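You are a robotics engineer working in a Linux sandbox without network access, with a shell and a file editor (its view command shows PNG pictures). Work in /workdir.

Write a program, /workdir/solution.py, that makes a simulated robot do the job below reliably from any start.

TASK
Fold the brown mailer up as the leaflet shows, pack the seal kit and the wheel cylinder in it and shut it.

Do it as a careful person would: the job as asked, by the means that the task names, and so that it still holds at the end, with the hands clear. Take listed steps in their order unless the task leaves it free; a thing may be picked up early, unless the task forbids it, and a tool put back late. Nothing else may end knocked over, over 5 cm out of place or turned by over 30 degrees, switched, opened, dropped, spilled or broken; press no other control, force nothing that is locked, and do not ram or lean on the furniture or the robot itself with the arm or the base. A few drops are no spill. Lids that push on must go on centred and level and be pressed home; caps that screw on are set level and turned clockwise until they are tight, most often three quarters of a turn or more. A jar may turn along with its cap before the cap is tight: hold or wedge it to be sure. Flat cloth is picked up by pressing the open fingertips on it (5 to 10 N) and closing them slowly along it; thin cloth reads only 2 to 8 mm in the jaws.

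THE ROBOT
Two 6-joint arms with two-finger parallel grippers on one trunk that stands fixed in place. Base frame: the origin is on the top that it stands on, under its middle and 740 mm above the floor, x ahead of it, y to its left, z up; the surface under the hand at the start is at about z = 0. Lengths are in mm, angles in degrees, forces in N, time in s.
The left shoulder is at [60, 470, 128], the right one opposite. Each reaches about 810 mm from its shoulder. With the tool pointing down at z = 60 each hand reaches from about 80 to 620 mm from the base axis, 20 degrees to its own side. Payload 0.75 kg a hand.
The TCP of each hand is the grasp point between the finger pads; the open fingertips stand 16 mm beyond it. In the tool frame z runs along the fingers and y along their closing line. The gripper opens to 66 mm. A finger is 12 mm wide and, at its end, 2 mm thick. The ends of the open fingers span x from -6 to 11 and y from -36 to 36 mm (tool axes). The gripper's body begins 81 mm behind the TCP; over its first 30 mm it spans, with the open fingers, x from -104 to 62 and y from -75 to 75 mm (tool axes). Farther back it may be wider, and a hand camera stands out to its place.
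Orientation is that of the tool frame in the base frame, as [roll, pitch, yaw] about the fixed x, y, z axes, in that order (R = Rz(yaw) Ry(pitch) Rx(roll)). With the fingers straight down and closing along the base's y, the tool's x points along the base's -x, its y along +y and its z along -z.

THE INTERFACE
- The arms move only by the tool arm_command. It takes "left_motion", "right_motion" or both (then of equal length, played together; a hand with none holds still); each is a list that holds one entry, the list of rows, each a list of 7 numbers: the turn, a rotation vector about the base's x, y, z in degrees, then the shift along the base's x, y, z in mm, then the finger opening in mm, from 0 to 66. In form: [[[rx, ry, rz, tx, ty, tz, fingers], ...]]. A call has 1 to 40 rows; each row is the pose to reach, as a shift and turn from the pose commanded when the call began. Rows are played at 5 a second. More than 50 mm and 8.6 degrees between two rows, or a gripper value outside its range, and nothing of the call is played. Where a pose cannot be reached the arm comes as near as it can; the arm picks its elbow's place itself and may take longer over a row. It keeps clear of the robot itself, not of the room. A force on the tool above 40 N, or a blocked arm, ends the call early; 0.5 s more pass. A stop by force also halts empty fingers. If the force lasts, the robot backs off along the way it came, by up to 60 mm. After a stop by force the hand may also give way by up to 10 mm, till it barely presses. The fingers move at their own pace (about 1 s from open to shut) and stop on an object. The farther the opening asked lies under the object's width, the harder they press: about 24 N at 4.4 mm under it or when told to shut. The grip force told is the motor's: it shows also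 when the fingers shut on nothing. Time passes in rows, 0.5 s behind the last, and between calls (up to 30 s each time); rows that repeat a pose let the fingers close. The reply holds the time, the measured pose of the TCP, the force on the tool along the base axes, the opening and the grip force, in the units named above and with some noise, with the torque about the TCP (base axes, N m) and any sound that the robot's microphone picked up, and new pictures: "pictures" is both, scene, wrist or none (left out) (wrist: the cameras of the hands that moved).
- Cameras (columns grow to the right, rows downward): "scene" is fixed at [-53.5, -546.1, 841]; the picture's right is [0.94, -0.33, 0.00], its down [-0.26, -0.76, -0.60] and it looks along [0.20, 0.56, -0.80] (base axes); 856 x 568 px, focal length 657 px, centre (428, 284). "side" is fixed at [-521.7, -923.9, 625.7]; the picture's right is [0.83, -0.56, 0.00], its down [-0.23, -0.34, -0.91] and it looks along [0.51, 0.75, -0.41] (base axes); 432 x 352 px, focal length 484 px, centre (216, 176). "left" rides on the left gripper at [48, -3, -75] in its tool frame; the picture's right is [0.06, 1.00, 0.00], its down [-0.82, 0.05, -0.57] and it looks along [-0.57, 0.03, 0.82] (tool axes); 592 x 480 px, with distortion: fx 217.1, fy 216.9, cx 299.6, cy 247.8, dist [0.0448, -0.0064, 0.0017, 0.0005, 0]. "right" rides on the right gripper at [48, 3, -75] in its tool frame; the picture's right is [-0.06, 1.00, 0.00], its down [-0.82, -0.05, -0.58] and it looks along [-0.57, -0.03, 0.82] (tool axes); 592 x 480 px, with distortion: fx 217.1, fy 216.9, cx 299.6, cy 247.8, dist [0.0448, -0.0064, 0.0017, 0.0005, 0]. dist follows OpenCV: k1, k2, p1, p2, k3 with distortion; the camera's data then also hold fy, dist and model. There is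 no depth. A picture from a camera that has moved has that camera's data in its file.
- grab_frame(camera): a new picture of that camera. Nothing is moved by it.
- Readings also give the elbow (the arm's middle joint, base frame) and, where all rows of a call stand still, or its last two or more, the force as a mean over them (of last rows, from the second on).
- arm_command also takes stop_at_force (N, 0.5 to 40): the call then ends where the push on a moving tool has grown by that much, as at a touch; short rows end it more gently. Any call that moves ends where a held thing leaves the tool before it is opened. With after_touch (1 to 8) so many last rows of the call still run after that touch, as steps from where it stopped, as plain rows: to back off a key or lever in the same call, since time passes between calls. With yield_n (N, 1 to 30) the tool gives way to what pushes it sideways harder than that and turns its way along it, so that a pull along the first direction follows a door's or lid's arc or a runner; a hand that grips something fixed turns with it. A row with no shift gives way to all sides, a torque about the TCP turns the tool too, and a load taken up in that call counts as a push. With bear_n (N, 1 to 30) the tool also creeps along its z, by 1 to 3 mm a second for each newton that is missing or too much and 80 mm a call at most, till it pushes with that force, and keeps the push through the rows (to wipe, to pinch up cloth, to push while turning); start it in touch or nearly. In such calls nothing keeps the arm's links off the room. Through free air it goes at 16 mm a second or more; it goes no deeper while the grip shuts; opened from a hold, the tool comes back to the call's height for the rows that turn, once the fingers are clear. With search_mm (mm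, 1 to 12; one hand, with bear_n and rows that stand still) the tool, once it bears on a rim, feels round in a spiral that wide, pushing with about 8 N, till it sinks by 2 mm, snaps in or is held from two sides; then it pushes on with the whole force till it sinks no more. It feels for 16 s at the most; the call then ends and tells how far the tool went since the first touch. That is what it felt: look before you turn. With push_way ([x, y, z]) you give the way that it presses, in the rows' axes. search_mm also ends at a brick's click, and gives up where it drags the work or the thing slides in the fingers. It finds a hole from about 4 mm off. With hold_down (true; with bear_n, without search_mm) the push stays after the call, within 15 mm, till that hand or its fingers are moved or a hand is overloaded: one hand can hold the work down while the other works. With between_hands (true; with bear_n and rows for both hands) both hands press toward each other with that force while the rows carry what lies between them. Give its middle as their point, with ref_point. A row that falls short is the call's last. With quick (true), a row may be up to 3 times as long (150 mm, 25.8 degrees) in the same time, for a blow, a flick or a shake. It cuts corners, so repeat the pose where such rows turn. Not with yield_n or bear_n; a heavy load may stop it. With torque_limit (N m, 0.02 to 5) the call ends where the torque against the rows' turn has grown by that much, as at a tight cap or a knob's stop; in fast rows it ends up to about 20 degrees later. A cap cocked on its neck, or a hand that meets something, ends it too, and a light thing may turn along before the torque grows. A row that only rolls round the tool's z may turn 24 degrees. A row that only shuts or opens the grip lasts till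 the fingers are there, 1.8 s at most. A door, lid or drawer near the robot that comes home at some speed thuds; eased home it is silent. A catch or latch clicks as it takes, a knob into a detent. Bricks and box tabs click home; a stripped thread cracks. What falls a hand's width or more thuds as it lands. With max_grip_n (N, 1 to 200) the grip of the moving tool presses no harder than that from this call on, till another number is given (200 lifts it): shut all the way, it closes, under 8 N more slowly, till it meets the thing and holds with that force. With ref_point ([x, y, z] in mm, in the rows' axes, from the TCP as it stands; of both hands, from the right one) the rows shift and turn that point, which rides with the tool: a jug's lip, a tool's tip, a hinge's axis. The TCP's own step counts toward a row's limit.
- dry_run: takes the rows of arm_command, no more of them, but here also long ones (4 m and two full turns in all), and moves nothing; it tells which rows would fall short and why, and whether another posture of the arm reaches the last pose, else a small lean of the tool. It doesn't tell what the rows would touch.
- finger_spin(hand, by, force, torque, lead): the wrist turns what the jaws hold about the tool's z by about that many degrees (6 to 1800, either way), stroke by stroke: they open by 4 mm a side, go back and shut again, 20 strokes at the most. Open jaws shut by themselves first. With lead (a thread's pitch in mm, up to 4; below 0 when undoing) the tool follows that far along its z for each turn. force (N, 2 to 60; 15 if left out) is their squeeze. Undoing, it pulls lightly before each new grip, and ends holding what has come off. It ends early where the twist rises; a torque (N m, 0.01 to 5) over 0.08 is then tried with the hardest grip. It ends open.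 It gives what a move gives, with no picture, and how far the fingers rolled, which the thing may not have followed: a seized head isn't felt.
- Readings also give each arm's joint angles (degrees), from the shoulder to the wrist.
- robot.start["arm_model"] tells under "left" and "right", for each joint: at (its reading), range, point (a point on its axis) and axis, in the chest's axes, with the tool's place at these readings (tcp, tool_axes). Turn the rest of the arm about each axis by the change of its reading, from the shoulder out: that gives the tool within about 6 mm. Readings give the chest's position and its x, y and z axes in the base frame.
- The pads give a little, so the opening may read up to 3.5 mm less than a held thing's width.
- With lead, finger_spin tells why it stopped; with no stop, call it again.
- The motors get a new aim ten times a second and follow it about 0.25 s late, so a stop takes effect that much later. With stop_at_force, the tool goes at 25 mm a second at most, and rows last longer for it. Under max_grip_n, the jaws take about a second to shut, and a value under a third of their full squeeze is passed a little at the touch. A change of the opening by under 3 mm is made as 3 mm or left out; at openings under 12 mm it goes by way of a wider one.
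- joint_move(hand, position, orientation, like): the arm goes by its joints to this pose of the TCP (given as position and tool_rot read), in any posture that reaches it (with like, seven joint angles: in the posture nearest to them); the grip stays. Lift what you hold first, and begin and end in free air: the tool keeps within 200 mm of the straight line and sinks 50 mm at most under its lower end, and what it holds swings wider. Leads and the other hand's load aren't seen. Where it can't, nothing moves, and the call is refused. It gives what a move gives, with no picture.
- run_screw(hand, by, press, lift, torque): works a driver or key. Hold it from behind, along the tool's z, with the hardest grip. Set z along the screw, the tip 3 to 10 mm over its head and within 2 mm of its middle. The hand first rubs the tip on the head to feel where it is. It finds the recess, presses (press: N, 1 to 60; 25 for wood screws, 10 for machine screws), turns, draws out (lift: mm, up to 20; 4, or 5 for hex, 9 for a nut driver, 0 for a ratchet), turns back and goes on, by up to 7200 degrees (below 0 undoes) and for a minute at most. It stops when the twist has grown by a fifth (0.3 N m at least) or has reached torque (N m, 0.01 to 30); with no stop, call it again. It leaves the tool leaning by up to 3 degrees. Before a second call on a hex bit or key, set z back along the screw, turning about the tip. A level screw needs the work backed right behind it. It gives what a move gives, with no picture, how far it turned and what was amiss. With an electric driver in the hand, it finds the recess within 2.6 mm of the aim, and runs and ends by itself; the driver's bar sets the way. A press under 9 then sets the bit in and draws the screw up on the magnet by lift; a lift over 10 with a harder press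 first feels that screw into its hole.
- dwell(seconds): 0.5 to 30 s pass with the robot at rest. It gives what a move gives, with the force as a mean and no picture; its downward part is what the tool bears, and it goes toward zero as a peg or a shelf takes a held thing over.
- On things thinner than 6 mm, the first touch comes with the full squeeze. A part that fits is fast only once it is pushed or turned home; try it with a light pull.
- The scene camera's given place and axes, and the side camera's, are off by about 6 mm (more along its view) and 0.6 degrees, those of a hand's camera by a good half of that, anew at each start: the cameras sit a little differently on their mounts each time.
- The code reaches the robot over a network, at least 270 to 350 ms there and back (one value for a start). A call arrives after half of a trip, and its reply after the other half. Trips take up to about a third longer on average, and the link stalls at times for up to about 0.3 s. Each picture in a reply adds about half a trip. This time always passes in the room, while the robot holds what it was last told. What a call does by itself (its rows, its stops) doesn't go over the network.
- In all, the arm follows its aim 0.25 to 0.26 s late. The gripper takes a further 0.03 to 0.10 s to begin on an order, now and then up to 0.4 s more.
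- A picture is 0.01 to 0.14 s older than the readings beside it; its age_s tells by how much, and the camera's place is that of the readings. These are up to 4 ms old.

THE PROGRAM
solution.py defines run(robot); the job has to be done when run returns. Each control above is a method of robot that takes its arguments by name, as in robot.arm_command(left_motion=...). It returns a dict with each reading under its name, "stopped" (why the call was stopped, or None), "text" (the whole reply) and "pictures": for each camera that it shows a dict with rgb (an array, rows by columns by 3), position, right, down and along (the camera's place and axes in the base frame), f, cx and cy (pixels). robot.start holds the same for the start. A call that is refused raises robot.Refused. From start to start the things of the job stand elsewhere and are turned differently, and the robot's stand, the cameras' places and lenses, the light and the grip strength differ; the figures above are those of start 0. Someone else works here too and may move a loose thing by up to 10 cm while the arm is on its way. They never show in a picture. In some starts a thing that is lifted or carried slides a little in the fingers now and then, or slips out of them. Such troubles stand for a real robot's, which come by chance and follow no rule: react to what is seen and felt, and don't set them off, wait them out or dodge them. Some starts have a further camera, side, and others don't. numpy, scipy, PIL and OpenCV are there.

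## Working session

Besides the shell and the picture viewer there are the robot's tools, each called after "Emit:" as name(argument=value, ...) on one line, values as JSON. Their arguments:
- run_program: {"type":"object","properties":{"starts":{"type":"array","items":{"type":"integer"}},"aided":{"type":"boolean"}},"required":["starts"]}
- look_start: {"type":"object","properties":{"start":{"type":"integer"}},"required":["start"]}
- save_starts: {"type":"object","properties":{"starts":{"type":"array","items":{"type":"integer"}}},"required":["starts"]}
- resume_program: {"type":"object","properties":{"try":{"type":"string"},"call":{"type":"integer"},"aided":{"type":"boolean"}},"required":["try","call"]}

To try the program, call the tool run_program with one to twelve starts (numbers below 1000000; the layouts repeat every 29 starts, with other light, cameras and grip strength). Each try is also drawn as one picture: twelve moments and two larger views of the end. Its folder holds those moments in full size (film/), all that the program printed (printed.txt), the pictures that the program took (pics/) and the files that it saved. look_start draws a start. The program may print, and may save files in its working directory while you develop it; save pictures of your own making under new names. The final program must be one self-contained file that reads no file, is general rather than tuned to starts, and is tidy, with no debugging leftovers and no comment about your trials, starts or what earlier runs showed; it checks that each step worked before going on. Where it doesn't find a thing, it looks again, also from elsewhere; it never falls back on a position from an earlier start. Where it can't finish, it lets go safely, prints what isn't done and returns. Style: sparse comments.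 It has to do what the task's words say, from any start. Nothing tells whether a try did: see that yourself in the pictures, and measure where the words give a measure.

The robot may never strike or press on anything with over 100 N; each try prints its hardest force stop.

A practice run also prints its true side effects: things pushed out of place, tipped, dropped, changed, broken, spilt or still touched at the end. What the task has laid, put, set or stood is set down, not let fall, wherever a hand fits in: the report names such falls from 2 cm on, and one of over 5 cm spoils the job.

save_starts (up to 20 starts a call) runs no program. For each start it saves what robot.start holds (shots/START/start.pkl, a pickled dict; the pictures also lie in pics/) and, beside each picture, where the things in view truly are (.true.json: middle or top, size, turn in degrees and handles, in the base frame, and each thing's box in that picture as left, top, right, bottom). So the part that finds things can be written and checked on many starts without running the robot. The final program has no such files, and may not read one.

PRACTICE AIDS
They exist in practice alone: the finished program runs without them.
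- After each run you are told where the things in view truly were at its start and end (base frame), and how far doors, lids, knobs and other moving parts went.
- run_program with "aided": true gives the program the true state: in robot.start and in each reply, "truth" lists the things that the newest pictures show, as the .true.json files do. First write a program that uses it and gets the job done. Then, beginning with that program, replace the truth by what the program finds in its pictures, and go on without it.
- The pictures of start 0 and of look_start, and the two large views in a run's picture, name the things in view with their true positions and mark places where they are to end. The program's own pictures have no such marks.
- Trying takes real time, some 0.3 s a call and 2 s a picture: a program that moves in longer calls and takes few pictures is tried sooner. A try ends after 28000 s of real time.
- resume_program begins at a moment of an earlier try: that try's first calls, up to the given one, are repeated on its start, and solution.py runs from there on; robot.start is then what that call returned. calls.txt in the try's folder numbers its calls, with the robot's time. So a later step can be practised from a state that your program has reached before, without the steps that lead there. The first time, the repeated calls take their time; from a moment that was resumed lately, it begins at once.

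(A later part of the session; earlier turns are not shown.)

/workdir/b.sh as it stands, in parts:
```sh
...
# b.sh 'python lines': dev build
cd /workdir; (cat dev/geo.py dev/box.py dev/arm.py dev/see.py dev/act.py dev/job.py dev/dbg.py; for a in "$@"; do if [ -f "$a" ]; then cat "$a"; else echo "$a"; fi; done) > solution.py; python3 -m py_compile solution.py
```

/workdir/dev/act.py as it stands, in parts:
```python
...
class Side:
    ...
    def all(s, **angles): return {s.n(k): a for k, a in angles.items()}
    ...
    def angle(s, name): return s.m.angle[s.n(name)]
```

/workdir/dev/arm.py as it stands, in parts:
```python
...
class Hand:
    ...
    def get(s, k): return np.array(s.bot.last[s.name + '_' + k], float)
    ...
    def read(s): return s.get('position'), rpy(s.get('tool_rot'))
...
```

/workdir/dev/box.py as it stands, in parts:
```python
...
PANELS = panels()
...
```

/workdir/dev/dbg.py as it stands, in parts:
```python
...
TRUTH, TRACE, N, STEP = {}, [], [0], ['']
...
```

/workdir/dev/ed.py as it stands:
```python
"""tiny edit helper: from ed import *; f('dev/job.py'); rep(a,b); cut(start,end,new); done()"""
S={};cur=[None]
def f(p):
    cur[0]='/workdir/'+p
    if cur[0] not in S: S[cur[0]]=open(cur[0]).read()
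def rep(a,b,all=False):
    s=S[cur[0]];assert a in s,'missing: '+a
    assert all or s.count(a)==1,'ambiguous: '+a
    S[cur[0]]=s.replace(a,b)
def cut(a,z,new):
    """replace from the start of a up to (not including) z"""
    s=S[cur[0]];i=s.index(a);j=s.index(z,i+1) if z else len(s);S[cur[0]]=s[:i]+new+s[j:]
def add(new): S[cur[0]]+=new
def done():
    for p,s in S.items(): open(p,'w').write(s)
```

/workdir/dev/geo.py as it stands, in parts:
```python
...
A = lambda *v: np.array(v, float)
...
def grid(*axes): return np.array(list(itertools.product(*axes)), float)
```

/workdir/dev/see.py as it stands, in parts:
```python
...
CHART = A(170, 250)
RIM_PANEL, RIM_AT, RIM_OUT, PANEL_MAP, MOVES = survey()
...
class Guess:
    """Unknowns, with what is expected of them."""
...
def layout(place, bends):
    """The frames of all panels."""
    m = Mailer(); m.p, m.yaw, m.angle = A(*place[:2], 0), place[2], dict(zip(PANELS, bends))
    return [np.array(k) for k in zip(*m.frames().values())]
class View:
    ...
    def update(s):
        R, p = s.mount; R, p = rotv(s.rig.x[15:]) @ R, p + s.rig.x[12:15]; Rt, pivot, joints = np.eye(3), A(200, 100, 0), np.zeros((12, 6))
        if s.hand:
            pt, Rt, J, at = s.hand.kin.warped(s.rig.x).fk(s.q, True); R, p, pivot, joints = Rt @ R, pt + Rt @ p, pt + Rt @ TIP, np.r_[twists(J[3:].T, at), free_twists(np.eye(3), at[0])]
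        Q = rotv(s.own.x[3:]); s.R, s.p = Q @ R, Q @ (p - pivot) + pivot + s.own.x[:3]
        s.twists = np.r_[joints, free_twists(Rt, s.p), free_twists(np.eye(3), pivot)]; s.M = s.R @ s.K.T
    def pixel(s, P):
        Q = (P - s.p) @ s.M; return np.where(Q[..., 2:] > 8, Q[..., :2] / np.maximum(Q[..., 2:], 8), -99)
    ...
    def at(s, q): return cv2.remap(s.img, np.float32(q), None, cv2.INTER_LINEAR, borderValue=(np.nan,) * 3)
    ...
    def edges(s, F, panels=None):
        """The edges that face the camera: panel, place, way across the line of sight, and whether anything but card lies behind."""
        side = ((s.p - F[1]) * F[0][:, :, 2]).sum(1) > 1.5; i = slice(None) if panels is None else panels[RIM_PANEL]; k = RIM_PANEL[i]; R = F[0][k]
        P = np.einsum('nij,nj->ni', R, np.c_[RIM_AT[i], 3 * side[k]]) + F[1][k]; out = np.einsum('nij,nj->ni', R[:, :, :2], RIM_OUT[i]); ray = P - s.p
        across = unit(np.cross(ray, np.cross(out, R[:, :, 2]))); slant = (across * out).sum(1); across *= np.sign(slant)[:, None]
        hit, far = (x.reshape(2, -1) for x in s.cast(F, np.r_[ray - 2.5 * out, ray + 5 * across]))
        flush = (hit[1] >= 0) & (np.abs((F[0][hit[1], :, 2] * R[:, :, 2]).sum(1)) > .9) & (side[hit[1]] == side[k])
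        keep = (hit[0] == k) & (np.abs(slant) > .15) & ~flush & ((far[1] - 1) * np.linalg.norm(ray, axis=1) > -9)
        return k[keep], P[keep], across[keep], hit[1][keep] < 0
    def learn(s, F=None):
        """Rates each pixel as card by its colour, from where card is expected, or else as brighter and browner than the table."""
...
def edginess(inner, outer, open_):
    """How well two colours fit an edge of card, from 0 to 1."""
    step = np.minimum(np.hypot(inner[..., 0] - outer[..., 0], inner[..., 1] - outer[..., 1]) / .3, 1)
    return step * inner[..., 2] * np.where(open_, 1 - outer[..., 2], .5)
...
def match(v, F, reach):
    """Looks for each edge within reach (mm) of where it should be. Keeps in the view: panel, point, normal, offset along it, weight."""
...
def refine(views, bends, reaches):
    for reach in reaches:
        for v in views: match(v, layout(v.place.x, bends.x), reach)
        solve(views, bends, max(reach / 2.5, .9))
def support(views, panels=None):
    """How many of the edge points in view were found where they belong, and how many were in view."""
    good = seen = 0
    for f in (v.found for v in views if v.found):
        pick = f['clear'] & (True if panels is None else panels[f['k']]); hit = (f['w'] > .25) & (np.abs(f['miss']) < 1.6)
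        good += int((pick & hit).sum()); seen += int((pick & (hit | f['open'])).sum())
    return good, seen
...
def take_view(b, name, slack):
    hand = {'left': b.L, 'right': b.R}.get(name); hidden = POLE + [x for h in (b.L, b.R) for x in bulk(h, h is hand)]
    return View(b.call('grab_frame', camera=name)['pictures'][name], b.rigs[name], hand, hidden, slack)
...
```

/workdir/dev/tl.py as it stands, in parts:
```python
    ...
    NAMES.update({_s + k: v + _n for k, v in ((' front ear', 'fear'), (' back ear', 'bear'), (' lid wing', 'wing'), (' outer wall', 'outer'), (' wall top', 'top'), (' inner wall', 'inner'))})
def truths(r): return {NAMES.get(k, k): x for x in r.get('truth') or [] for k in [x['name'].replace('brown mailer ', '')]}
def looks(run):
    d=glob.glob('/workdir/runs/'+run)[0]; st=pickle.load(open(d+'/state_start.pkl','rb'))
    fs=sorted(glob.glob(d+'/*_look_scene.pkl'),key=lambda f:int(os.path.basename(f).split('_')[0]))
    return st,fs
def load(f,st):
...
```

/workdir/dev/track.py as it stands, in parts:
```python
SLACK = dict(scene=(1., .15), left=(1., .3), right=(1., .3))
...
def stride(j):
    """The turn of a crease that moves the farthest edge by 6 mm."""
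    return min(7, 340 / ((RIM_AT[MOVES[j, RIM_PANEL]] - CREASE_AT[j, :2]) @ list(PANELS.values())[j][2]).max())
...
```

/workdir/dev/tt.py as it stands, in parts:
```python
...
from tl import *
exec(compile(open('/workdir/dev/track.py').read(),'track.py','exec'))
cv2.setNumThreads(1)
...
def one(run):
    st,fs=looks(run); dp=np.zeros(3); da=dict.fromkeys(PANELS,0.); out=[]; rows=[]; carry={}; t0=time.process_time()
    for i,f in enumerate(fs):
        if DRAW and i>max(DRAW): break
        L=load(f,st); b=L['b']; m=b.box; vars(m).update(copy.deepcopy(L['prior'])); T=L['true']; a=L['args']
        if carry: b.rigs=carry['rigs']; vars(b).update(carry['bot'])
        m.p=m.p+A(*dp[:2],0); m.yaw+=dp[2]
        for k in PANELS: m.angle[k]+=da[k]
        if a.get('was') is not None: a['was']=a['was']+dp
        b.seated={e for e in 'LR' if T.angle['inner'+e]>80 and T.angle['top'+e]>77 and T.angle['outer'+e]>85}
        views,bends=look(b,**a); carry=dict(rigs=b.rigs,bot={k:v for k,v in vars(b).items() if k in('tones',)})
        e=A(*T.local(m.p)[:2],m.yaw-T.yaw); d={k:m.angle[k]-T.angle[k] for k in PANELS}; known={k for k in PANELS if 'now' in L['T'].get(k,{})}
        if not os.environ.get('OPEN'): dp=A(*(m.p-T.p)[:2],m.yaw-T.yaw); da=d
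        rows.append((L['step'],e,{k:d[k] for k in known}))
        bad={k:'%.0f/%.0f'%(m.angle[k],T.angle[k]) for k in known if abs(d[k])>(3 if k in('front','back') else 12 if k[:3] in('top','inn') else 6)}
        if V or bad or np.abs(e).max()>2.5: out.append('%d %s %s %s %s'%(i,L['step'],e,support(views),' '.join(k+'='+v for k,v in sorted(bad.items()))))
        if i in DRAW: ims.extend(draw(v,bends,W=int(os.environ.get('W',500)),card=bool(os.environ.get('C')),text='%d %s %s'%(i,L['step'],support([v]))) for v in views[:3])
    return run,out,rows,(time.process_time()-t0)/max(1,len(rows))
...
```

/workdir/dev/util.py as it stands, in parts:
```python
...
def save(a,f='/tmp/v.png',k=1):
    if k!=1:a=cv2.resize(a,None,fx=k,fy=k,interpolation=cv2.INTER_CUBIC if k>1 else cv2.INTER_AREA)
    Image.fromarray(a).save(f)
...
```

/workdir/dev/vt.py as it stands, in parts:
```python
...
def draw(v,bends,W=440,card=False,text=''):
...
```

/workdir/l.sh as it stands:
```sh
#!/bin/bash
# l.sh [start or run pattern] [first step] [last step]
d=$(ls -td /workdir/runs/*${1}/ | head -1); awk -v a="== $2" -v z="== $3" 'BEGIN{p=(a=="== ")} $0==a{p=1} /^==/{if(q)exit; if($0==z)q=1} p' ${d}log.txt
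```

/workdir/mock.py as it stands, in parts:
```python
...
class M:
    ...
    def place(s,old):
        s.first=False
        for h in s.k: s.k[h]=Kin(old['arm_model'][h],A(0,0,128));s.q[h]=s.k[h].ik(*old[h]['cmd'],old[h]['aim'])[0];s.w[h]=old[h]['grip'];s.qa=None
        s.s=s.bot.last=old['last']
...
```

```bash
cd /workdir/dev; sed -i "s/T.angle\['top'+e\]>77/T.angle['top'+e]>66/" tt.py; time N=14 python3 tt.py '080_start[1347]*' '079*' '078*'; cd ..; ./l.sh 080_start51 turn1 turn1 | cut -c1-220
```

```text
== 080_start1 40 looks, 0.66 s each, 23 flagged
   17 front_over [-2.9 -0.2  0.1] (280, 302) fearL=-7/-38 fearR=21/-38 front=42/93
   18 hold_left [-1.1 -1.4  0.5] (361, 419) fearL=-9/-38 fearR=22/-38 front=52/93
   19 hold_left [-1.7 -1.   0.3] (342, 410) fearL=-13/-38 fearR=20/-38 front=54/84
   20 ear_b1R [-1.4 -0.6  0.5] (248, 278) fearL=-6/-38 fearR=21/-38 front=55/84
   21 ear_b1R [-0.8 -1.8  0.3] (273, 320) fearL=-5/-38 fearR=34/-38 front=55/84
   22 ear_b2R [-1.3  0.4  0.3] (240, 257) fearL=-5/-38 fearR=34/-38 front=55/84
   23 ear_fR [-1.  -0.6 -0.3] (270, 279) fearL=-5/-38
   24 side_upR [-0.3  0.1 -0.2] (306, 317) fearL=-5/-38
   25 side_upR [ 0.3 -0.1  0.1] (377, 446) fearL=-5/-38
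   26 front_uprightR [-0.4  0.1  0.1] (163, 195) fearL=-5/-38
   27 back_uprightR [-0.9  0.3  0. ] (268, 307) fearL=-5/-38
   28 back_uprightR [-0.7  0.5  0.1] (246, 292) fearL=-5/-38
   29 side_overR [0.  0.5 0.2] (222, 231) fearL=-5/-38
   30 side_overR [-0.6 -0.1 -0.1] (92, 107) fearL=-5/-38 innerR=90/43 outerR=86/66 topR=90/62
== 080_start3 59 looks, 0.34 s each, 1 flagged
   23 front_over [-3.1  1.4  0.8] (285, 327) front=96/93
== 080_start40 60 looks, 0.33 s each, 1 flagged
   26 hold_left [0.5 1.1 1.3] (362, 394) front=89/86
== 080_start7 81 looks, 0.36 s each, 9 flagged
   32 front_up [-2.7 -0.5  0.2] (249, 263) 
   35 hold_left [-0.6 -0.6  0.1] (371, 426) front=88/85
   37 ear_b1R [-1.  -2.8 -0.1] (286, 313) 
   73 ear_fL [-1.1 -0.5 -0.5] (286, 298) bearL=84/66
   76 side_overL [-1.1 -0.1 -0.3] (198, 217) innerL=104/81 topL=11/34
   77 side_overL [-1.5  0.6 -0.5] (203, 221) innerL=101/81 topL=13/34
   78 side_overL [-1.4  5.5 -0.7] (151, 200) innerL=106/80 topL=14/36
   79 side_overL [-1.4  2.   0.3] (152, 174) topL=11/36
   80 side_overL [-1.4 -0.1  0. ] (210, 247) outerL=99/44 topL=12/36
== 079_start18 35 looks, 0.43 s each, 2 flagged
   26 hold_left [-0.3 -0.9 -0.2] (314, 342) front=92/85
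   27 ear_b1R [-0.7 -0.7 -0.2] (225, 240) front=90/85
== 079_start24 40 looks, 0.32 s each, 11 flagged
   27 front_over [-2.9 -0.7  0.4] (196, 206) fearL=0/-38 fearR=14/-38 front=42/93
   28 hold_left [-2.  -0.1 -0.1] (281, 330) fearL=1/-38 fearR=15/-38 front=53/93
   29 hold_left [-0.9 -0.8  0. ] (227, 275) fearL=1/-38 fearR=28/-38 front=54/86
   30 hold_left [-1.3 -1.1  0.1] (239, 279) fearL=2/-38 fearR=28/-38 front=57/86
   31 hold_left [-1.3 -0.5 -0.4] (232, 275) fearL=1/-38 fearR=27/-38 front=59/85
   32 ear_b1R [-1.3 -1.3 -0.3] (207, 245) fearL=1/-38 fearR=27/-38 front=58/85
   33 ear_b1R [-0.9 -0.3 -0.3] (295, 341) fearL=1/-38 fearR=34/-38 front=57/85
   34 ear_b2R [-0.   0.4 -0.3] (245, 272) fearL=1/-38 fearR=34/-38 front=57/85
   35 ear_fR [-1.3 -0.1 -0.4] (291, 305) fearL=-2/-38
   36 side_upR [-0.8  0.3 -0.4] (332, 345) fearL=-3/-38
   37 side_upR [-0.2 -0.2 -0.2] (414, 454) fearL=-3/-38
== 079_start3 34 looks, 0.35 s each, 1 flagged
   22 front_up [-2.6  1.4  0.6] (229, 254) 
== 079_start40 35 looks, 0.31 s each, 1 flagged
   26 hold_left [-0.   1.2  0.3] (364, 388) front=89/86
== 079_start43 36 looks, 0.30 s each, 1 flagged
   24 front_up [-2.9  0.6  0.8] (174, 193) 
== 079_start51 26 looks, 0.28 s each, 0 flagged
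== 079_start58 15 looks, 1.21 s each, 3 flagged
   12 back_over [-2.6  0.1  0.7] (110, 202) back=91/27 bearL=-15/0 lid=5/82 tuck=18/-2
   13 back_over [-0.7 -1.2 -0.5] (159, 235) back=63/12 bearL=-15/0 bearR=-6/1 lid=5/81 tuck=18/54
   14 back_over [-0.4 -0.8 -0.7] (145, 173) back=12/7 bearR=-5/1 lid=5/72 tuck=18/80
== 079_start7 23 looks, 0.63 s each, 3 flagged
   20 back_over [ 0.7  1.1 -0.2] (239, 248) bearR=-0/-8
   21 back_over [-1.   1.1 -0.2] (151, 196) back=63/33 bearL=-40/1 bearR=-33/-5 lid=34/100 wingR=-0/-13
   22 back_over [-0.5  1.3 -0.4] (131, 177) back=57/37 bearL=-41/1 bearR=-38/-6 lid=20/86 tuck=16/3 wingR=-1/-14
== 078_start11 33 looks, 0.31 s each, 10 flagged
   17 turn2 [0.6 1.9 0.5] (184, 204) bearR=-37/-29
   18 turn2 [0.2 2.6 0.9] (182, 198) bearR=-36/-25
   25 hold_left [0.5 1.9 0.8] (120, 142) front=86/77
   26 hold_left [0.8 2.3 0.3] (122, 135) front=87/73
   27 hold_left [-1.   2.7 -0.9] (117, 135) back=85/89 front=87/72
   28 hold_left [-0.3  3.1 -1.2] (110, 133) back=85/89 front=87/72
   29 hold_left [1.2 1.4 0.1] (227, 251) back=86/89 front=87/72
   30 wing_backR [0.6 1.5 1. ] (281, 302) bearL=-36/-24
   31 wing_backR [0.7 1.  1. ] (309, 326) bearL=-36/-28
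   32 wing_backR [1.  1.7 1. ] (313, 331) bearL=-36/-29
== 078_start14 64 looks, 0.69 s each, 21 flagged
   20 turn2 [1.1 2.7 0.8] (138, 160) front=-1/3
   29 hold_left [0.6 0.8 1.1] (144, 162) front=93/84
   30 hold_left [-0.9  0.3  0.9] (156, 168) fearR=-35/-44 front=94/83
   31 hold_left [-0.8  0.8  0.7] (161, 175) fearR=-35/-59 front=93/83
   43 ear_b2R [-0.6 -0.   0.6] (253, 263) bearR=93/79
   44 ear_fR [-1.4  0.5  0.9] (217, 226) bearR=92/79
   45 front_uprightR [-1.9  0.3  1.1] (212, 219) bearR=91/79 fearL=-38/-66
   46 back_uprightR [-1.3  0.6  0.7] (197, 212) bearR=86/79 fearL=-38/-66
   49 side_overR [-0.   1.4  0.6] (183, 189) fearR=79/86
   52 cross [ 0.7 -0.3  0.4] (279, 288) innerR=100/112 topR=80/68
   53 cross [ 1.  -2.5  0.4] (232, 296) innerR=100/112
   54 cross [1.4 2.5 0.2] (157, 225) front=75/82
   55 cross [ 1.7 16.9  1.9] (117, 201) front=75/82
   56 cross [-202.5  276.3   73.9] (26, 175) front=75/82
== 078_start2 14 looks, 0.25 s each, 0 flagged
== 078_start21 37 looks, 0.37 s each, 9 flagged
   22 turn2 [ 0.8  1.4 -0.1] (108, 135) front=-1/3
   29 hold_left [-0.8 -0.4 -0. ] (140, 147) front=92/82
   30 hold_left [ 0.1 -1.  -0.4] (141, 149) fearR=-37/-68 front=92/83
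   31 hold_left [ 0.1 -1.   0.6] (124, 129) fearR=-37/-74 front=90/83
   32 hold_left [ 0.1 -0.6  0.3] (124, 130) fearR=-37/-89 front=90/83
   33 hold_left [-0.3 -1.1  0.1] (202, 230) fearR=-43/-51 front=88/84
   34 wing_backR [-0.7 -0.3  0.4] (218, 225) bearL=-37/-23 fearR=-43/-51
   35 wing_backR [-0.5  0.2  0.3] (235, 238) bearL=-37/-23 fearR=-43/-51
   36 wing_backR [-0.5 -0.4  0.3] (238, 241) bearL=-37/-23 fearR=-44/-51
== 078_start22 22 looks, 0.77 s each, 3 flagged
   19 back_over [-1.2 -0.2 -0.4] (153, 228) back=93/26 lid=1/86 tuck=17/-2
   20 back_over [-1.2 -0.2 -0.4] (155, 227) back=90/28 lid=1/84 tuck=17/-2
   21 back_over [-1.2 -0.  -0.4] (157, 238) back=89/28 lid=2/84 tuck=17/-2
== 078_start6 22 looks, 0.70 s each, 3 flagged
   19 back_over [-0.5  0.3 -0.2] (152, 245) back=92/26 bearL=-35/0 lid=2/83 tuck=17/-2
   20 back_over [-1.1  0.4 -0.1] (145, 201) back=97/27 bearL=-16/0 lid=0/83 tuck=17/-2
   21 back_over [-0.9  0.4 -0.1] (136, 226) back=92/28 lid=2/84 tuck=17/-2
pose p50 [0.5 0.5 0.4] p95 [1.9 1.9 1. ] max [ 951.4 2344.6  500.9]
front 0.5/6.9/52 back 0.3/2.2/71 lid 0.6/2.3/85 tuck 0.5/3.3/62 fearL 0.7/33.5/40 bearL 0.5/4.7/41 wingL 0.5/2.0/4 outerL 0.3/2.2/55 topL 0.6/4.6/24 innerL 0.7/5.7/27 fearR 0.5/3.9/72 bearR 0.4/3.8/32 wingR 0.5/2.1/13 outerR 0.4/1.0/36 topR 0.4/6.3/34 innerR 0.4/5.3/51
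== turn1
  stage 0.7 [123.2 166.    0. ] 43.30831442847968 [230.  30.   3.] [  30. -100.    3.] 192.28885157384747
24 look t 41.0 ([73.0, 192.0, 2.0], 21.0, 0) 
  hold l [-1.1 -1.2 -0.7] F [ 2.5  0.6 18. ]
  hold r [ 1.1  2.8 -2.3] F [-0.2 -4.7 10.8]
29 moved l tip [238.1  75.1   2.3] err [  2.  -10.3  -0.7] F [  4. -13.  16.] w 0.0
29 moved r tip [ 101.6 -100.5    5.2] err [-10.8  13.7  -2.3] F [-17. -10.  11.] w 0.0
32 look t 52.5 ([105.0, 188.0, 2.0], 37.0, 0) 
33 moved l tip [224.1  24.6   2.3] err [ 7.6  1.5 -0.7] F [ 8. 21. 18.] w 0.0
33 moved r tip [  56.5 -115.3    5.2] err [-7.5 16.3 -2.3] F [-21.  -6.  12.] w 0.0
36 look t 55.5 ([112.0, 177.0, 2.0], 39.0, 0) 
37 moved l tip [226.5  33.3   2.6] err [ 5.1 -5.1 -0.4] F [ 10. -10.  11.] w 0.0
37 moved r tip [  61.4 -107.1    3.9] err [-7.6 13.8 -3.6] F [-27. -10.  13.] w 0.0
40 look t 58.2 ([117.0, 174.0, 2.0], 42.0, 0) 
46 look t 63.5 ([134.0, 165.0, 32.0], 33.0, 9) bearR=-2 outerR=-2
  stage 1 [148. 166.   0.] 53.0 [160. -20.   3.] [ -30. -190.    3.] 246.05541320357725
50 look t 66.8 ([143.0, 78.0, 60.0], 13.0, 16) back=-2 bearR=3 outerR=-2
  stage 1 [148. 166.   0.] 53.0 [80. 50.  3.] [ -20. -100.    3.] 168.65061515217178
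54 look t 70.0 ([135.0, 65.0, 60.0], 6.0, 16) bearR=6 outerR=-2
  stage 0.5 [ 99.7 166.    0. ] 29.5 [60. 70.  3.] [  0. -90.   3.] 165.39521105498295
58 look t 72.5 ([136.0, 64.0, 59.0], 5.0, 16) back=2 bearR=6 outerR=-2
  hold l [ 0.2 -1.1 -0.3] F [ 0.3 -1.1 11.8]
  hold r [3.  4.1 9.1] F [ 2.1  1.4 11.8]
63 moved l tip [ -7.2 193.3   2.1] err [  2.5 -12.   -0.9] F [  7. -14.  14.] w 0.0
63 moved r tip [ 7.7 46.1  4.8] err [-1.4 -2.  -2.7] F [ -6. -19.  10.] w 0.0
66 look t 84.7 ([100.0, 173.0, 2.0], 29.0, 0) front=18 bearR=4
72 look t 89.9 ([100.0, 172.0, 2.0], 29.0, 0) front=18 bearR=4
  stage 1 [148. 166.   0.] 53.0 [200. -10.   3.] [ -30. -190.    3.] 268.9377599417488
76 look t 93.5 ([100.0, 172.0, 2.0], 29.0, 0) bearR=4
  hold l [ 1.8 -1.  -0.7] F [ 1.8 -2.6 13.4]
  hold r [ 0.2  1.1 -2.2] F [-0.3 -4.6  9.3]
81 moved l tip [231.2  46.6   2.5] err [  2.2 -11.3  -0.5] F [  1. -14.  15.] w 0.0
81 moved r tip [  99.1 -198.7    5.2] err [-5.5  7.  -2.3] F [-16.  -6.   9.] w 0.0
84 look t 104.9 ([130.0, 191.0, 2.0], 45.0, 0) bearR=4
85 moved l tip [194.3 -14.8   2.5] err [ 6.8 -2.4 -0.5] F [ 4. 17. 19.] w 0.0
85 moved r tip [  31.9 -232.3    2.4] err [-6.3 11.7 -5.1] F [-23.   1.  10.] w 0.0
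88 look t 108.1 ([133.0, 180.0, 2.0], 47.0, 0) bearR=4
94 look t 113.3 ([133.0, 179.0, 2.0], 47.0, 0) bearR=4
  stage 1 [148. 166.   0.] 53.0 [250.  40.   3.] [ -30. -190.    3.] 361.63865926774236
98 look t 116.3 ([133.0, 179.0, 2.0], 47.0, 0) bearR=4
  hold l [-1.  -0.7 -0.9] F [ 0.   0.9 12.1]
  hold r [ 3.2  2.  -2.2] F [-0.6 -4.7 12.6]
103 moved l tip [245.7  44.7   2.5] err [ 5.9 -8.1 -0.6] F [14. -8. 18.] w 0.0
103 moved r tip [   2.2 -200.1    5.2] err [-1.9  8.3 -2.3] F [-20.  -2.  10.] w 0.0
106 look t 126.4 ([140.0, 173.0, 2.0], 50.0, 0) bearR=4
107 moved l tip [247.   41.5   2.5] err [ 7.  -7.9 -0.5] F [15. -8. 13.] w 0.0
107 moved r tip [   6.6 -200.     5.1] err [-1.1  7.1 -2.4] F [-21.  -1.  11.] w 0.0
110 look t 129.2 ([144.0, 169.0, 2.0], 52.0, 0) bearR=4
116 look t 134.5 ([144.0, 168.0, 2.0], 52.0, 0) bearR=4
real	2m40.194s
user	4m58.126s
sys	0m4.555s
```

```bash
cd /workdir/dev; grep -h " look t " ../runs/0[78]*/log.txt | grep -cE ", ([3-9]|[1-9][0-9])\)"; grep -E " look t .*, ([3-9]|[1-9][0-9])\)" ../runs/07[6-9]*/log.txt ../runs/080*/log.txt | cut -c1-100; W=420 I=17,30 python3 tt.py 080_start1
```

```text
17
../runs/078_start14/log.txt:182 look t 297.9 ([270.0, 164.0, 5.0], 17.0, 3) front=3 back=89 bearL=-3
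../runs/078_start14/log.txt:482 look t 734.3 ([265.0, 67.0, 7.0], 0.0, 3) front=82 back=82 lid=-11 t
../runs/078_start14/log.txt:486 look t 738.6 ([257.0, -21.0, 9.0], -18.0, 5) front=82 back=82 lid=-1
../runs/078_start14/log.txt:490 look t 743.0 ([220.0, -101.0, 16.0], -34.0, 10) front=82 back=82 lid
../runs/078_start14/log.txt:494 look t 747.4 ([159.0, -168.0, 18.0], -53.0, 11) front=82 back=82 lid
../runs/078_start14/log.txt:501 look t 757.0 ([138.0, -146.0, 9.0], -42.0, 7) front=82 back=78 lid=-
../runs/078_start14/log.txt:506 look t 769.9 ([138.0, -146.0, 8.0], -42.0, 6) front=82 back=78 lid=-
../runs/078_start14/log.txt:529 look t 800.0 ([138.0, -146.0, 8.0], -42.0, 6) front=82 back=78 lid=-
../runs/078_start14/log.txt:533 look t 803.8 ([138.0, -146.0, 8.0], -42.0, 6) front=82 back=78 lid=-
../runs/078_start14/log.txt:556 look t 833.6 ([138.0, -146.0, 8.0], -42.0, 6) front=82 back=78 lid=-
../runs/078_start14/log.txt:560 look t 837.4 ([138.0, -146.0, 8.0], -42.0, 6) front=82 back=78 lid=-
../runs/078_start14/log.txt:583 look t 867.8 ([138.0, -146.0, 8.0], -42.0, 6) front=82 back=78 lid=-
../runs/078_start21/log.txt:206 look t 321.0 ([270.0, 163.0, 4.0], 17.0, 3) front=3 back=88 bearL=-3
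../runs/080_start51/log.txt:46 look t 63.5 ([134.0, 165.0, 32.0], 33.0, 9) bearR=-2 outerR=-2
../runs/080_start51/log.txt:50 look t 66.8 ([143.0, 78.0, 60.0], 13.0, 16) back=-2 bearR=3 outerR=-2
../runs/080_start51/log.txt:54 look t 70.0 ([135.0, 65.0, 60.0], 6.0, 16) bearR=6 outerR=-2
../runs/080_start51/log.txt:58 look t 72.5 ([136.0, 64.0, 59.0], 5.0, 16) back=2 bearR=6 outerR=-2
== 080_start1 31 looks, 0.41 s each, 14 flagged
   17 front_over [-2.9 -0.2  0.1] (280, 302) fearL=-7/-38 fearR=21/-38 front=42/93
   30 side_overR [-0.6 -0.1 -0.1] (92, 107) fearL=-5/-38 innerR=90/43 outerR=86/66 topR=90/62
pose p50 [0.6 0.5 0.2] p95 [1.5 1.2 0.5] max [2.9 1.8 0.5]
front 0.8/38.4/52 back 0.3/1.8/2 lid 0.5/1.4/2 tuck 0.2/1.5/2 fearL 33.4/33.5/34 bearL 0.3/1.6/2 wingL 1.0/1.6/2 outerL 0.8/2.2/2 topL 0.9/1.6/2 innerL 0.4/2.2/2 fearR 0.8/65.9/72 bearR 0.7/2.9/3 wingR 0.4/1.8/2 outerR 0.6/4.9/19 topR 0.6/7.6/28 innerR 0.4/5.3/47
```

View /tmp/v.png

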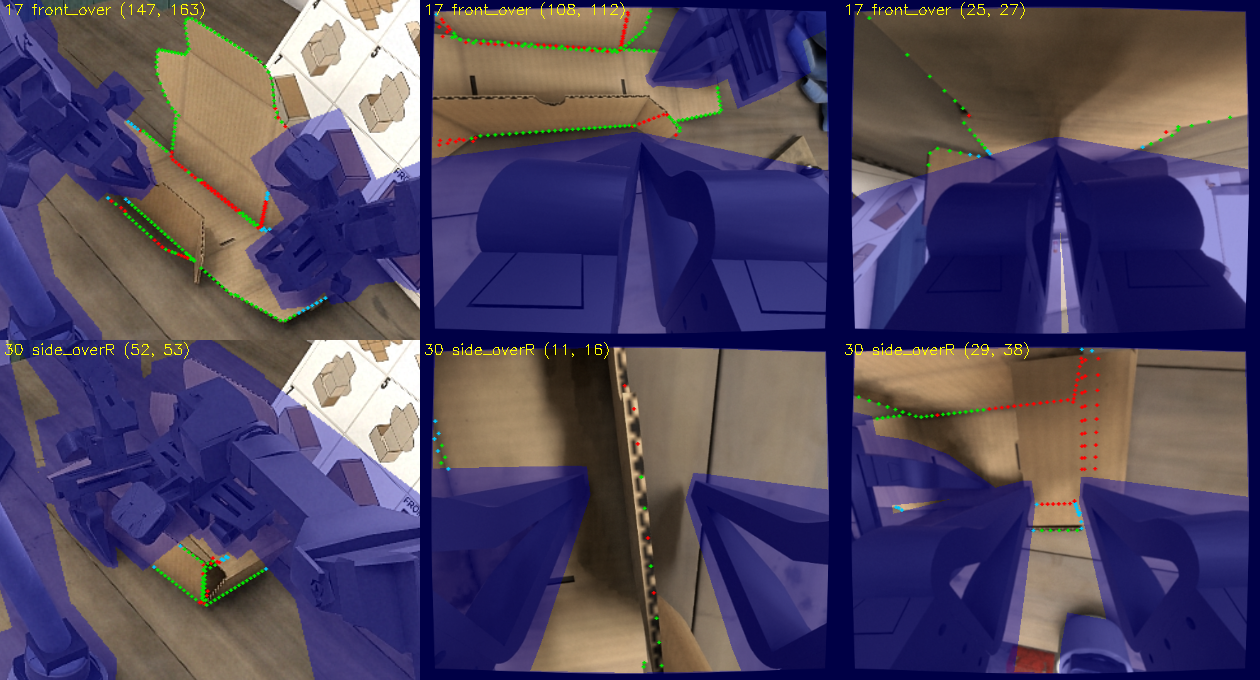

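```bash
cd /workdir/dev; python3 - <<'E'
from ed import *
f('dev/see.py')
rep("        return k[keep], P[keep], across[keep], hit[1][keep] < 0","        s.kept = np.flatnonzero(keep); return k[keep], P[keep], across[keep], hit[1][keep] < 0")
done()
E
cat > x4.py <<'E'
from tl import *
exec(compile(open('/workdir/dev/track.py').read(),'track.py','exec')); cv2.setNumThreads(1)
PAR=np.array([list(PANELS).index(p[0]) if p[0] else -2 for p in PANELS.values()]+[-2])
u,v=np.int32(RIM_AT+2.5*RIM_OUT+CHART+.5).T; nb=PANEL_MAP[v,u]; CUT=~((nb==PAR[RIM_PANEL])|(PAR[nb]==RIM_PANEL))
NAMESF='c o cS oS cs os nin nout cnout dashcut dashcrease old'.split()
def feats(v,F):
    k,P,across,o=v.edges(F)
    if not len(P): return np.zeros(2*len(NAMESF))
    c=v.at(v.pixel(P+A(-3.2,3.2,-1.6,0,1.6)[:,None,None]*across)); i,e=c[0],c[1]; cut=CUT[v.kept]
    d=np.hypot(*(i-e)[:,:2].T); pi,pe=i[:,2],e[:,2]; pl=np.minimum(1,2*pi)*np.where(o,np.minimum(1,2-2*pe),np.minimum(1,2*pe)); S=np.minimum(d/.3,1)*pl; s=np.minimum(d/.1,1)*pl
    dash=np.clip((np.minimum(i[:,0],e[:,0])-c[2:,:,0].min(0))/.2,0,1)*np.minimum(1,2*np.maximum(pi,pe))
    X=np.array([~o,o,S*~o,S*o,s*~o,s*o,np.maximum(0,1-2*pi),o*np.maximum(0,2*pe-1),~o*np.maximum(0,1-2*pe),dash*cut,dash*~cut,edginess(i,e,o)],float); X=X[:,np.isfinite(X).all(0)].sum(1)
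    return np.r_[X,X*0] if not v.hand else np.r_[X*0,X]
def one(run):
    rng=np.random.default_rng(1); st,fs=looks(run); out=[]
    for n,f in enumerate(fs):
        L=load(f,st); T=L['true']; ex={k:a for k,a in L['args'].items() if k in PANELS}
        if L['T'].get('brown mailer',{}).get('tilt',0)>2 or L['step']=='turn1': continue
        known=[k for k in PANELS if 'now' in L['T'].get(k,{}) and k[:3]!='top']; js=[k for k in ex if k in known and T.angle['inner'+k[-1] if k[-1] in 'LR' and k[:4]!='wing' else 'base']<80][:3]
        if rng.random()<.3: js+=[rng.choice(known)]
        if not js: continue
        views=[take_view(L['b'],c,SLACK[c]) for c in SLACK]; x=A(*T.p[:2],T.yaw); tb=A(*T.angle.values()); pl=Guess(x,(2,2,1)); bends=Guess(tb,.3)
        for v in views: v.place=pl; v.learn(layout(x,list({**L['prior']['angle'],**ex}.values())))
        refine(views,bends,(3,)); x=pl.x+rng.normal(0,(.7,.7,.3))
        for v in views: v.own.x=v.own.x*0; v.update()
        for k in js:
            j=list(PANELS).index(k); s=stride(j); ds=np.r_[rng.uniform(-.4,.4)*s,[d for d in np.arange(-70,70,max(s,4.5))+rng.uniform(0,3) if abs(d)>max(1.8*s,6) and (-50 if k[:4] in('fear','bear','lid','wing') else -3)<tb[j]+d<115]]; X=[]
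            for d in ds:
                a=tb.copy(); a[j]+=d; F=layout(x,a); X.append(sum(feats(v,F) for v in views))
            out.append((run,n,L['step'],k,ds,np.array(X)))
    return out
from multiprocessing import Pool
runs=[os.path.basename(d) for p in ('080*','079*','078_start1*','078_start21') for d in sorted(glob.glob('/workdir/runs/'+p))]
pickle.dump([x for r in Pool(2).map(one,runs,1) for x in r],open('/tmp/feat.pkl','wb'))
E
cat > x5.py <<'E'
import pickle,numpy as np,collections
from scipy.optimize import minimize
from scipy.special import logsumexp
np.set_printoptions(precision=2,suppress=True,linewidth=200)
D=pickle.load(open('/tmp/feat.pkl','rb')); N='c o cS oS cs os nin nout cnout dashcut dashcrease old'.split(); n=len(N); print(len(D))
def test(use,split=False,w0=None):
    ix=[N.index(k) for k in use.split()]; X=[(d[5][:,ix+[i+n for i in ix]] if split else d[5][:,ix]+d[5][:,[i+n for i in ix]]) for d in D]; X=[x-x[0] for x in X]
    def loss(w):
        L=0;g=0
        for x in X:
            z=x@w; l=logsumexp(z); L+=np.log1p(l); g=g+np.exp(z-l)@x/(1+l)
        return L+.5*w@w,g+w
    w=minimize(loss,np.zeros(X[0].shape[1]),jac=True,method='L-BFGS-B').x if w0 is None else np.array(w0)
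    m=np.array([-(x[1:]@w).max() for x in X]); print(use,w,'loss %.0f'%loss(w)[0],'wrong',(m<0).sum(),'<-2',(m<-2).sum(),'<-5',(m<-5).sum(),'median',np.median(m).round(1)); return m,X,w
test('c o old',w0=[-.12,-.35,1]); test('c o old'); test('c o cS oS nin nout cnout'); test('c o cS oS cs os nin nout cnout'); test('c o cS oS nin nout cnout dashcut dashcrease'); test(' '.join(N),True); m,X,w=test(' '.join(N[:-1]))
for i in np.argsort(m)[:22]: d=D[i]; print(d[:4],m[i].round(1),d[4][1:][(X[i][1:]@w).argmax()].round())
E
time python3 x4.py; time python3 x5.py
```

```text
606
c o old [-0.12 -0.35  1.  ] loss 104 wrong 52 <-2 23 <-5 13 median 10.7
c o old [-0.22 -0.41  1.14] loss 100 wrong 47 <-2 29 <-5 14 median 12.3
c o cS oS nin nout cnout [-0.44 -0.46  0.87  0.89 -0.06 -0.13  0.7 ] loss 92 wrong 38 <-2 24 <-5 14 median 14.2
c o cS oS cs os nin nout cnout [-0.18 -0.64  1.15  0.75 -0.49  0.36  0.04  0.    0.35] loss 91 wrong 39 <-2 24 <-5 14 median 15.0
c o cS oS nin nout cnout dashcut dashcrease [-0.46 -0.36  0.82  0.73 -0.18 -0.19  0.67  0.11  0.58] loss 89 wrong 40 <-2 23 <-5 14 median 13.7
c o cS oS cs os nin nout cnout dashcut dashcrease old [-0.25 -0.09  0.51 -0.15  0.01  0.33 -0.08 -0.02  0.99 -0.25 -0.14  0.86 -0.17 -0.47  1.29  0.99 -0.95 -0.42  0.05 -0.1   0.23  0.19  0.91  0.59] loss 78 wrong 27 <-2 17 <-5 13 median 14.4
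c o cS oS cs os nin nout cnout dashcut dashcrease [-0.24 -0.61  1.15  0.52 -0.49  0.47  0.01  0.02  0.31  0.13  0.52] loss 88 wrong 39 <-2 21 <-5 14 median 14.1
('078_start21', 35, 'wing_backR', 'back') -29.6 8.0
('079_start43', 35, 'side_upR', 'innerR') -24.8 -37.0
('078_start21', 36, 'wing_backR', 'back') -24.4 7.0
('079_start24', 39, 'side_upR', 'innerR') -23.8 11.0
('079_start18', 34, 'side_upR', 'innerR') -23.2 12.0
('080_start3', 31, 'side_upR', 'innerR') -17.0 -10.0
('080_start1', 32, 'side_overR', 'innerR') -15.2 -35.0
('079_start40', 34, 'side_upR', 'innerR') -14.9 -27.0
('080_start7', 32, 'front_up', 'front') -12.2 26.0
('079_start24', 26, 'front_up', 'front') -9.6 26.0
('078_start11', 30, 'wing_backR', 'back') -9.5 8.0
('079_start43', 18, 'back_over', np.str_('tuck')) -8.0 12.0
('080_start1', 39, 'side_overR', 'innerR') -6.1 -36.0
('080_start1', 30, 'side_overR', 'fearR') -5.9 24.0
('078_start11', 30, 'wing_backR', 'wingR') -4.9 12.0
('079_start3', 33, 'side_upR', 'innerR') -4.5 -20.0
('080_start3', 16, 'back_up', np.str_('wingL')) -4.0 34.0
('079_start3', 16, 'back_up', np.str_('wingL')) -3.0 -45.0
('080_start7', 78, 'side_overL', 'innerL') -2.4 13.0
('080_start3', 17, 'back_up', np.str_('wingL')) -2.3 -44.0
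('080_start51', 54, 'hold_right', np.str_('fearR')) -2.0 -13.0
('080_start58', 56, 'close', 'wingL') -1.8 -55.0
real	0m42.885s
user	1m20.345s
sys	0m2.580s

real	0m12.668s
user	0m23.934s
sys	0m0.076s
```

```bash
cd /workdir/dev; cat > x3.py <<'E'
from tl import *
ims=[]
for a in sys.argv[1:]:
    run,i=a.split(':'); i=int(i); st,fs=looks(run)
    L=load(fs[i],st); m=L['true']; place=Guess(A(*m.p[:2],m.yaw),1); bends=Guess([m.angle[k] for k in PANELS],1)
    for c in os.environ.get('CAM','scene left right').split():
        v=take_view(L['b'],c,(1,.3)); v.place=place; F=layout(place.x,bends.x); v.learn(F); match(v,F,4)
        if v.found: 
            f=v.found; P=np.einsum('nij,nj->ni',F[0][f['k']],f['at'])+F[1][f['k']]; f['miss']=(f['goal']-(v.pixel(P)*f['n']).sum(1))/f['scale']
        for card in (0,1)[:1+bool(os.environ.get('C'))]: ims.append(draw(v,bends,W=int(os.environ.get('W',420)),card=card,text='%d %s %s'%(i,L['step'],support([v]))))
util.save(util.grid(ims,4 if os.environ.get('C') else 3))
E
CAM='scene left' C=1 W=380 python3 x3.py 080_start7:32 080_start1:17 080_start3:31
```

```text
(no output)
```

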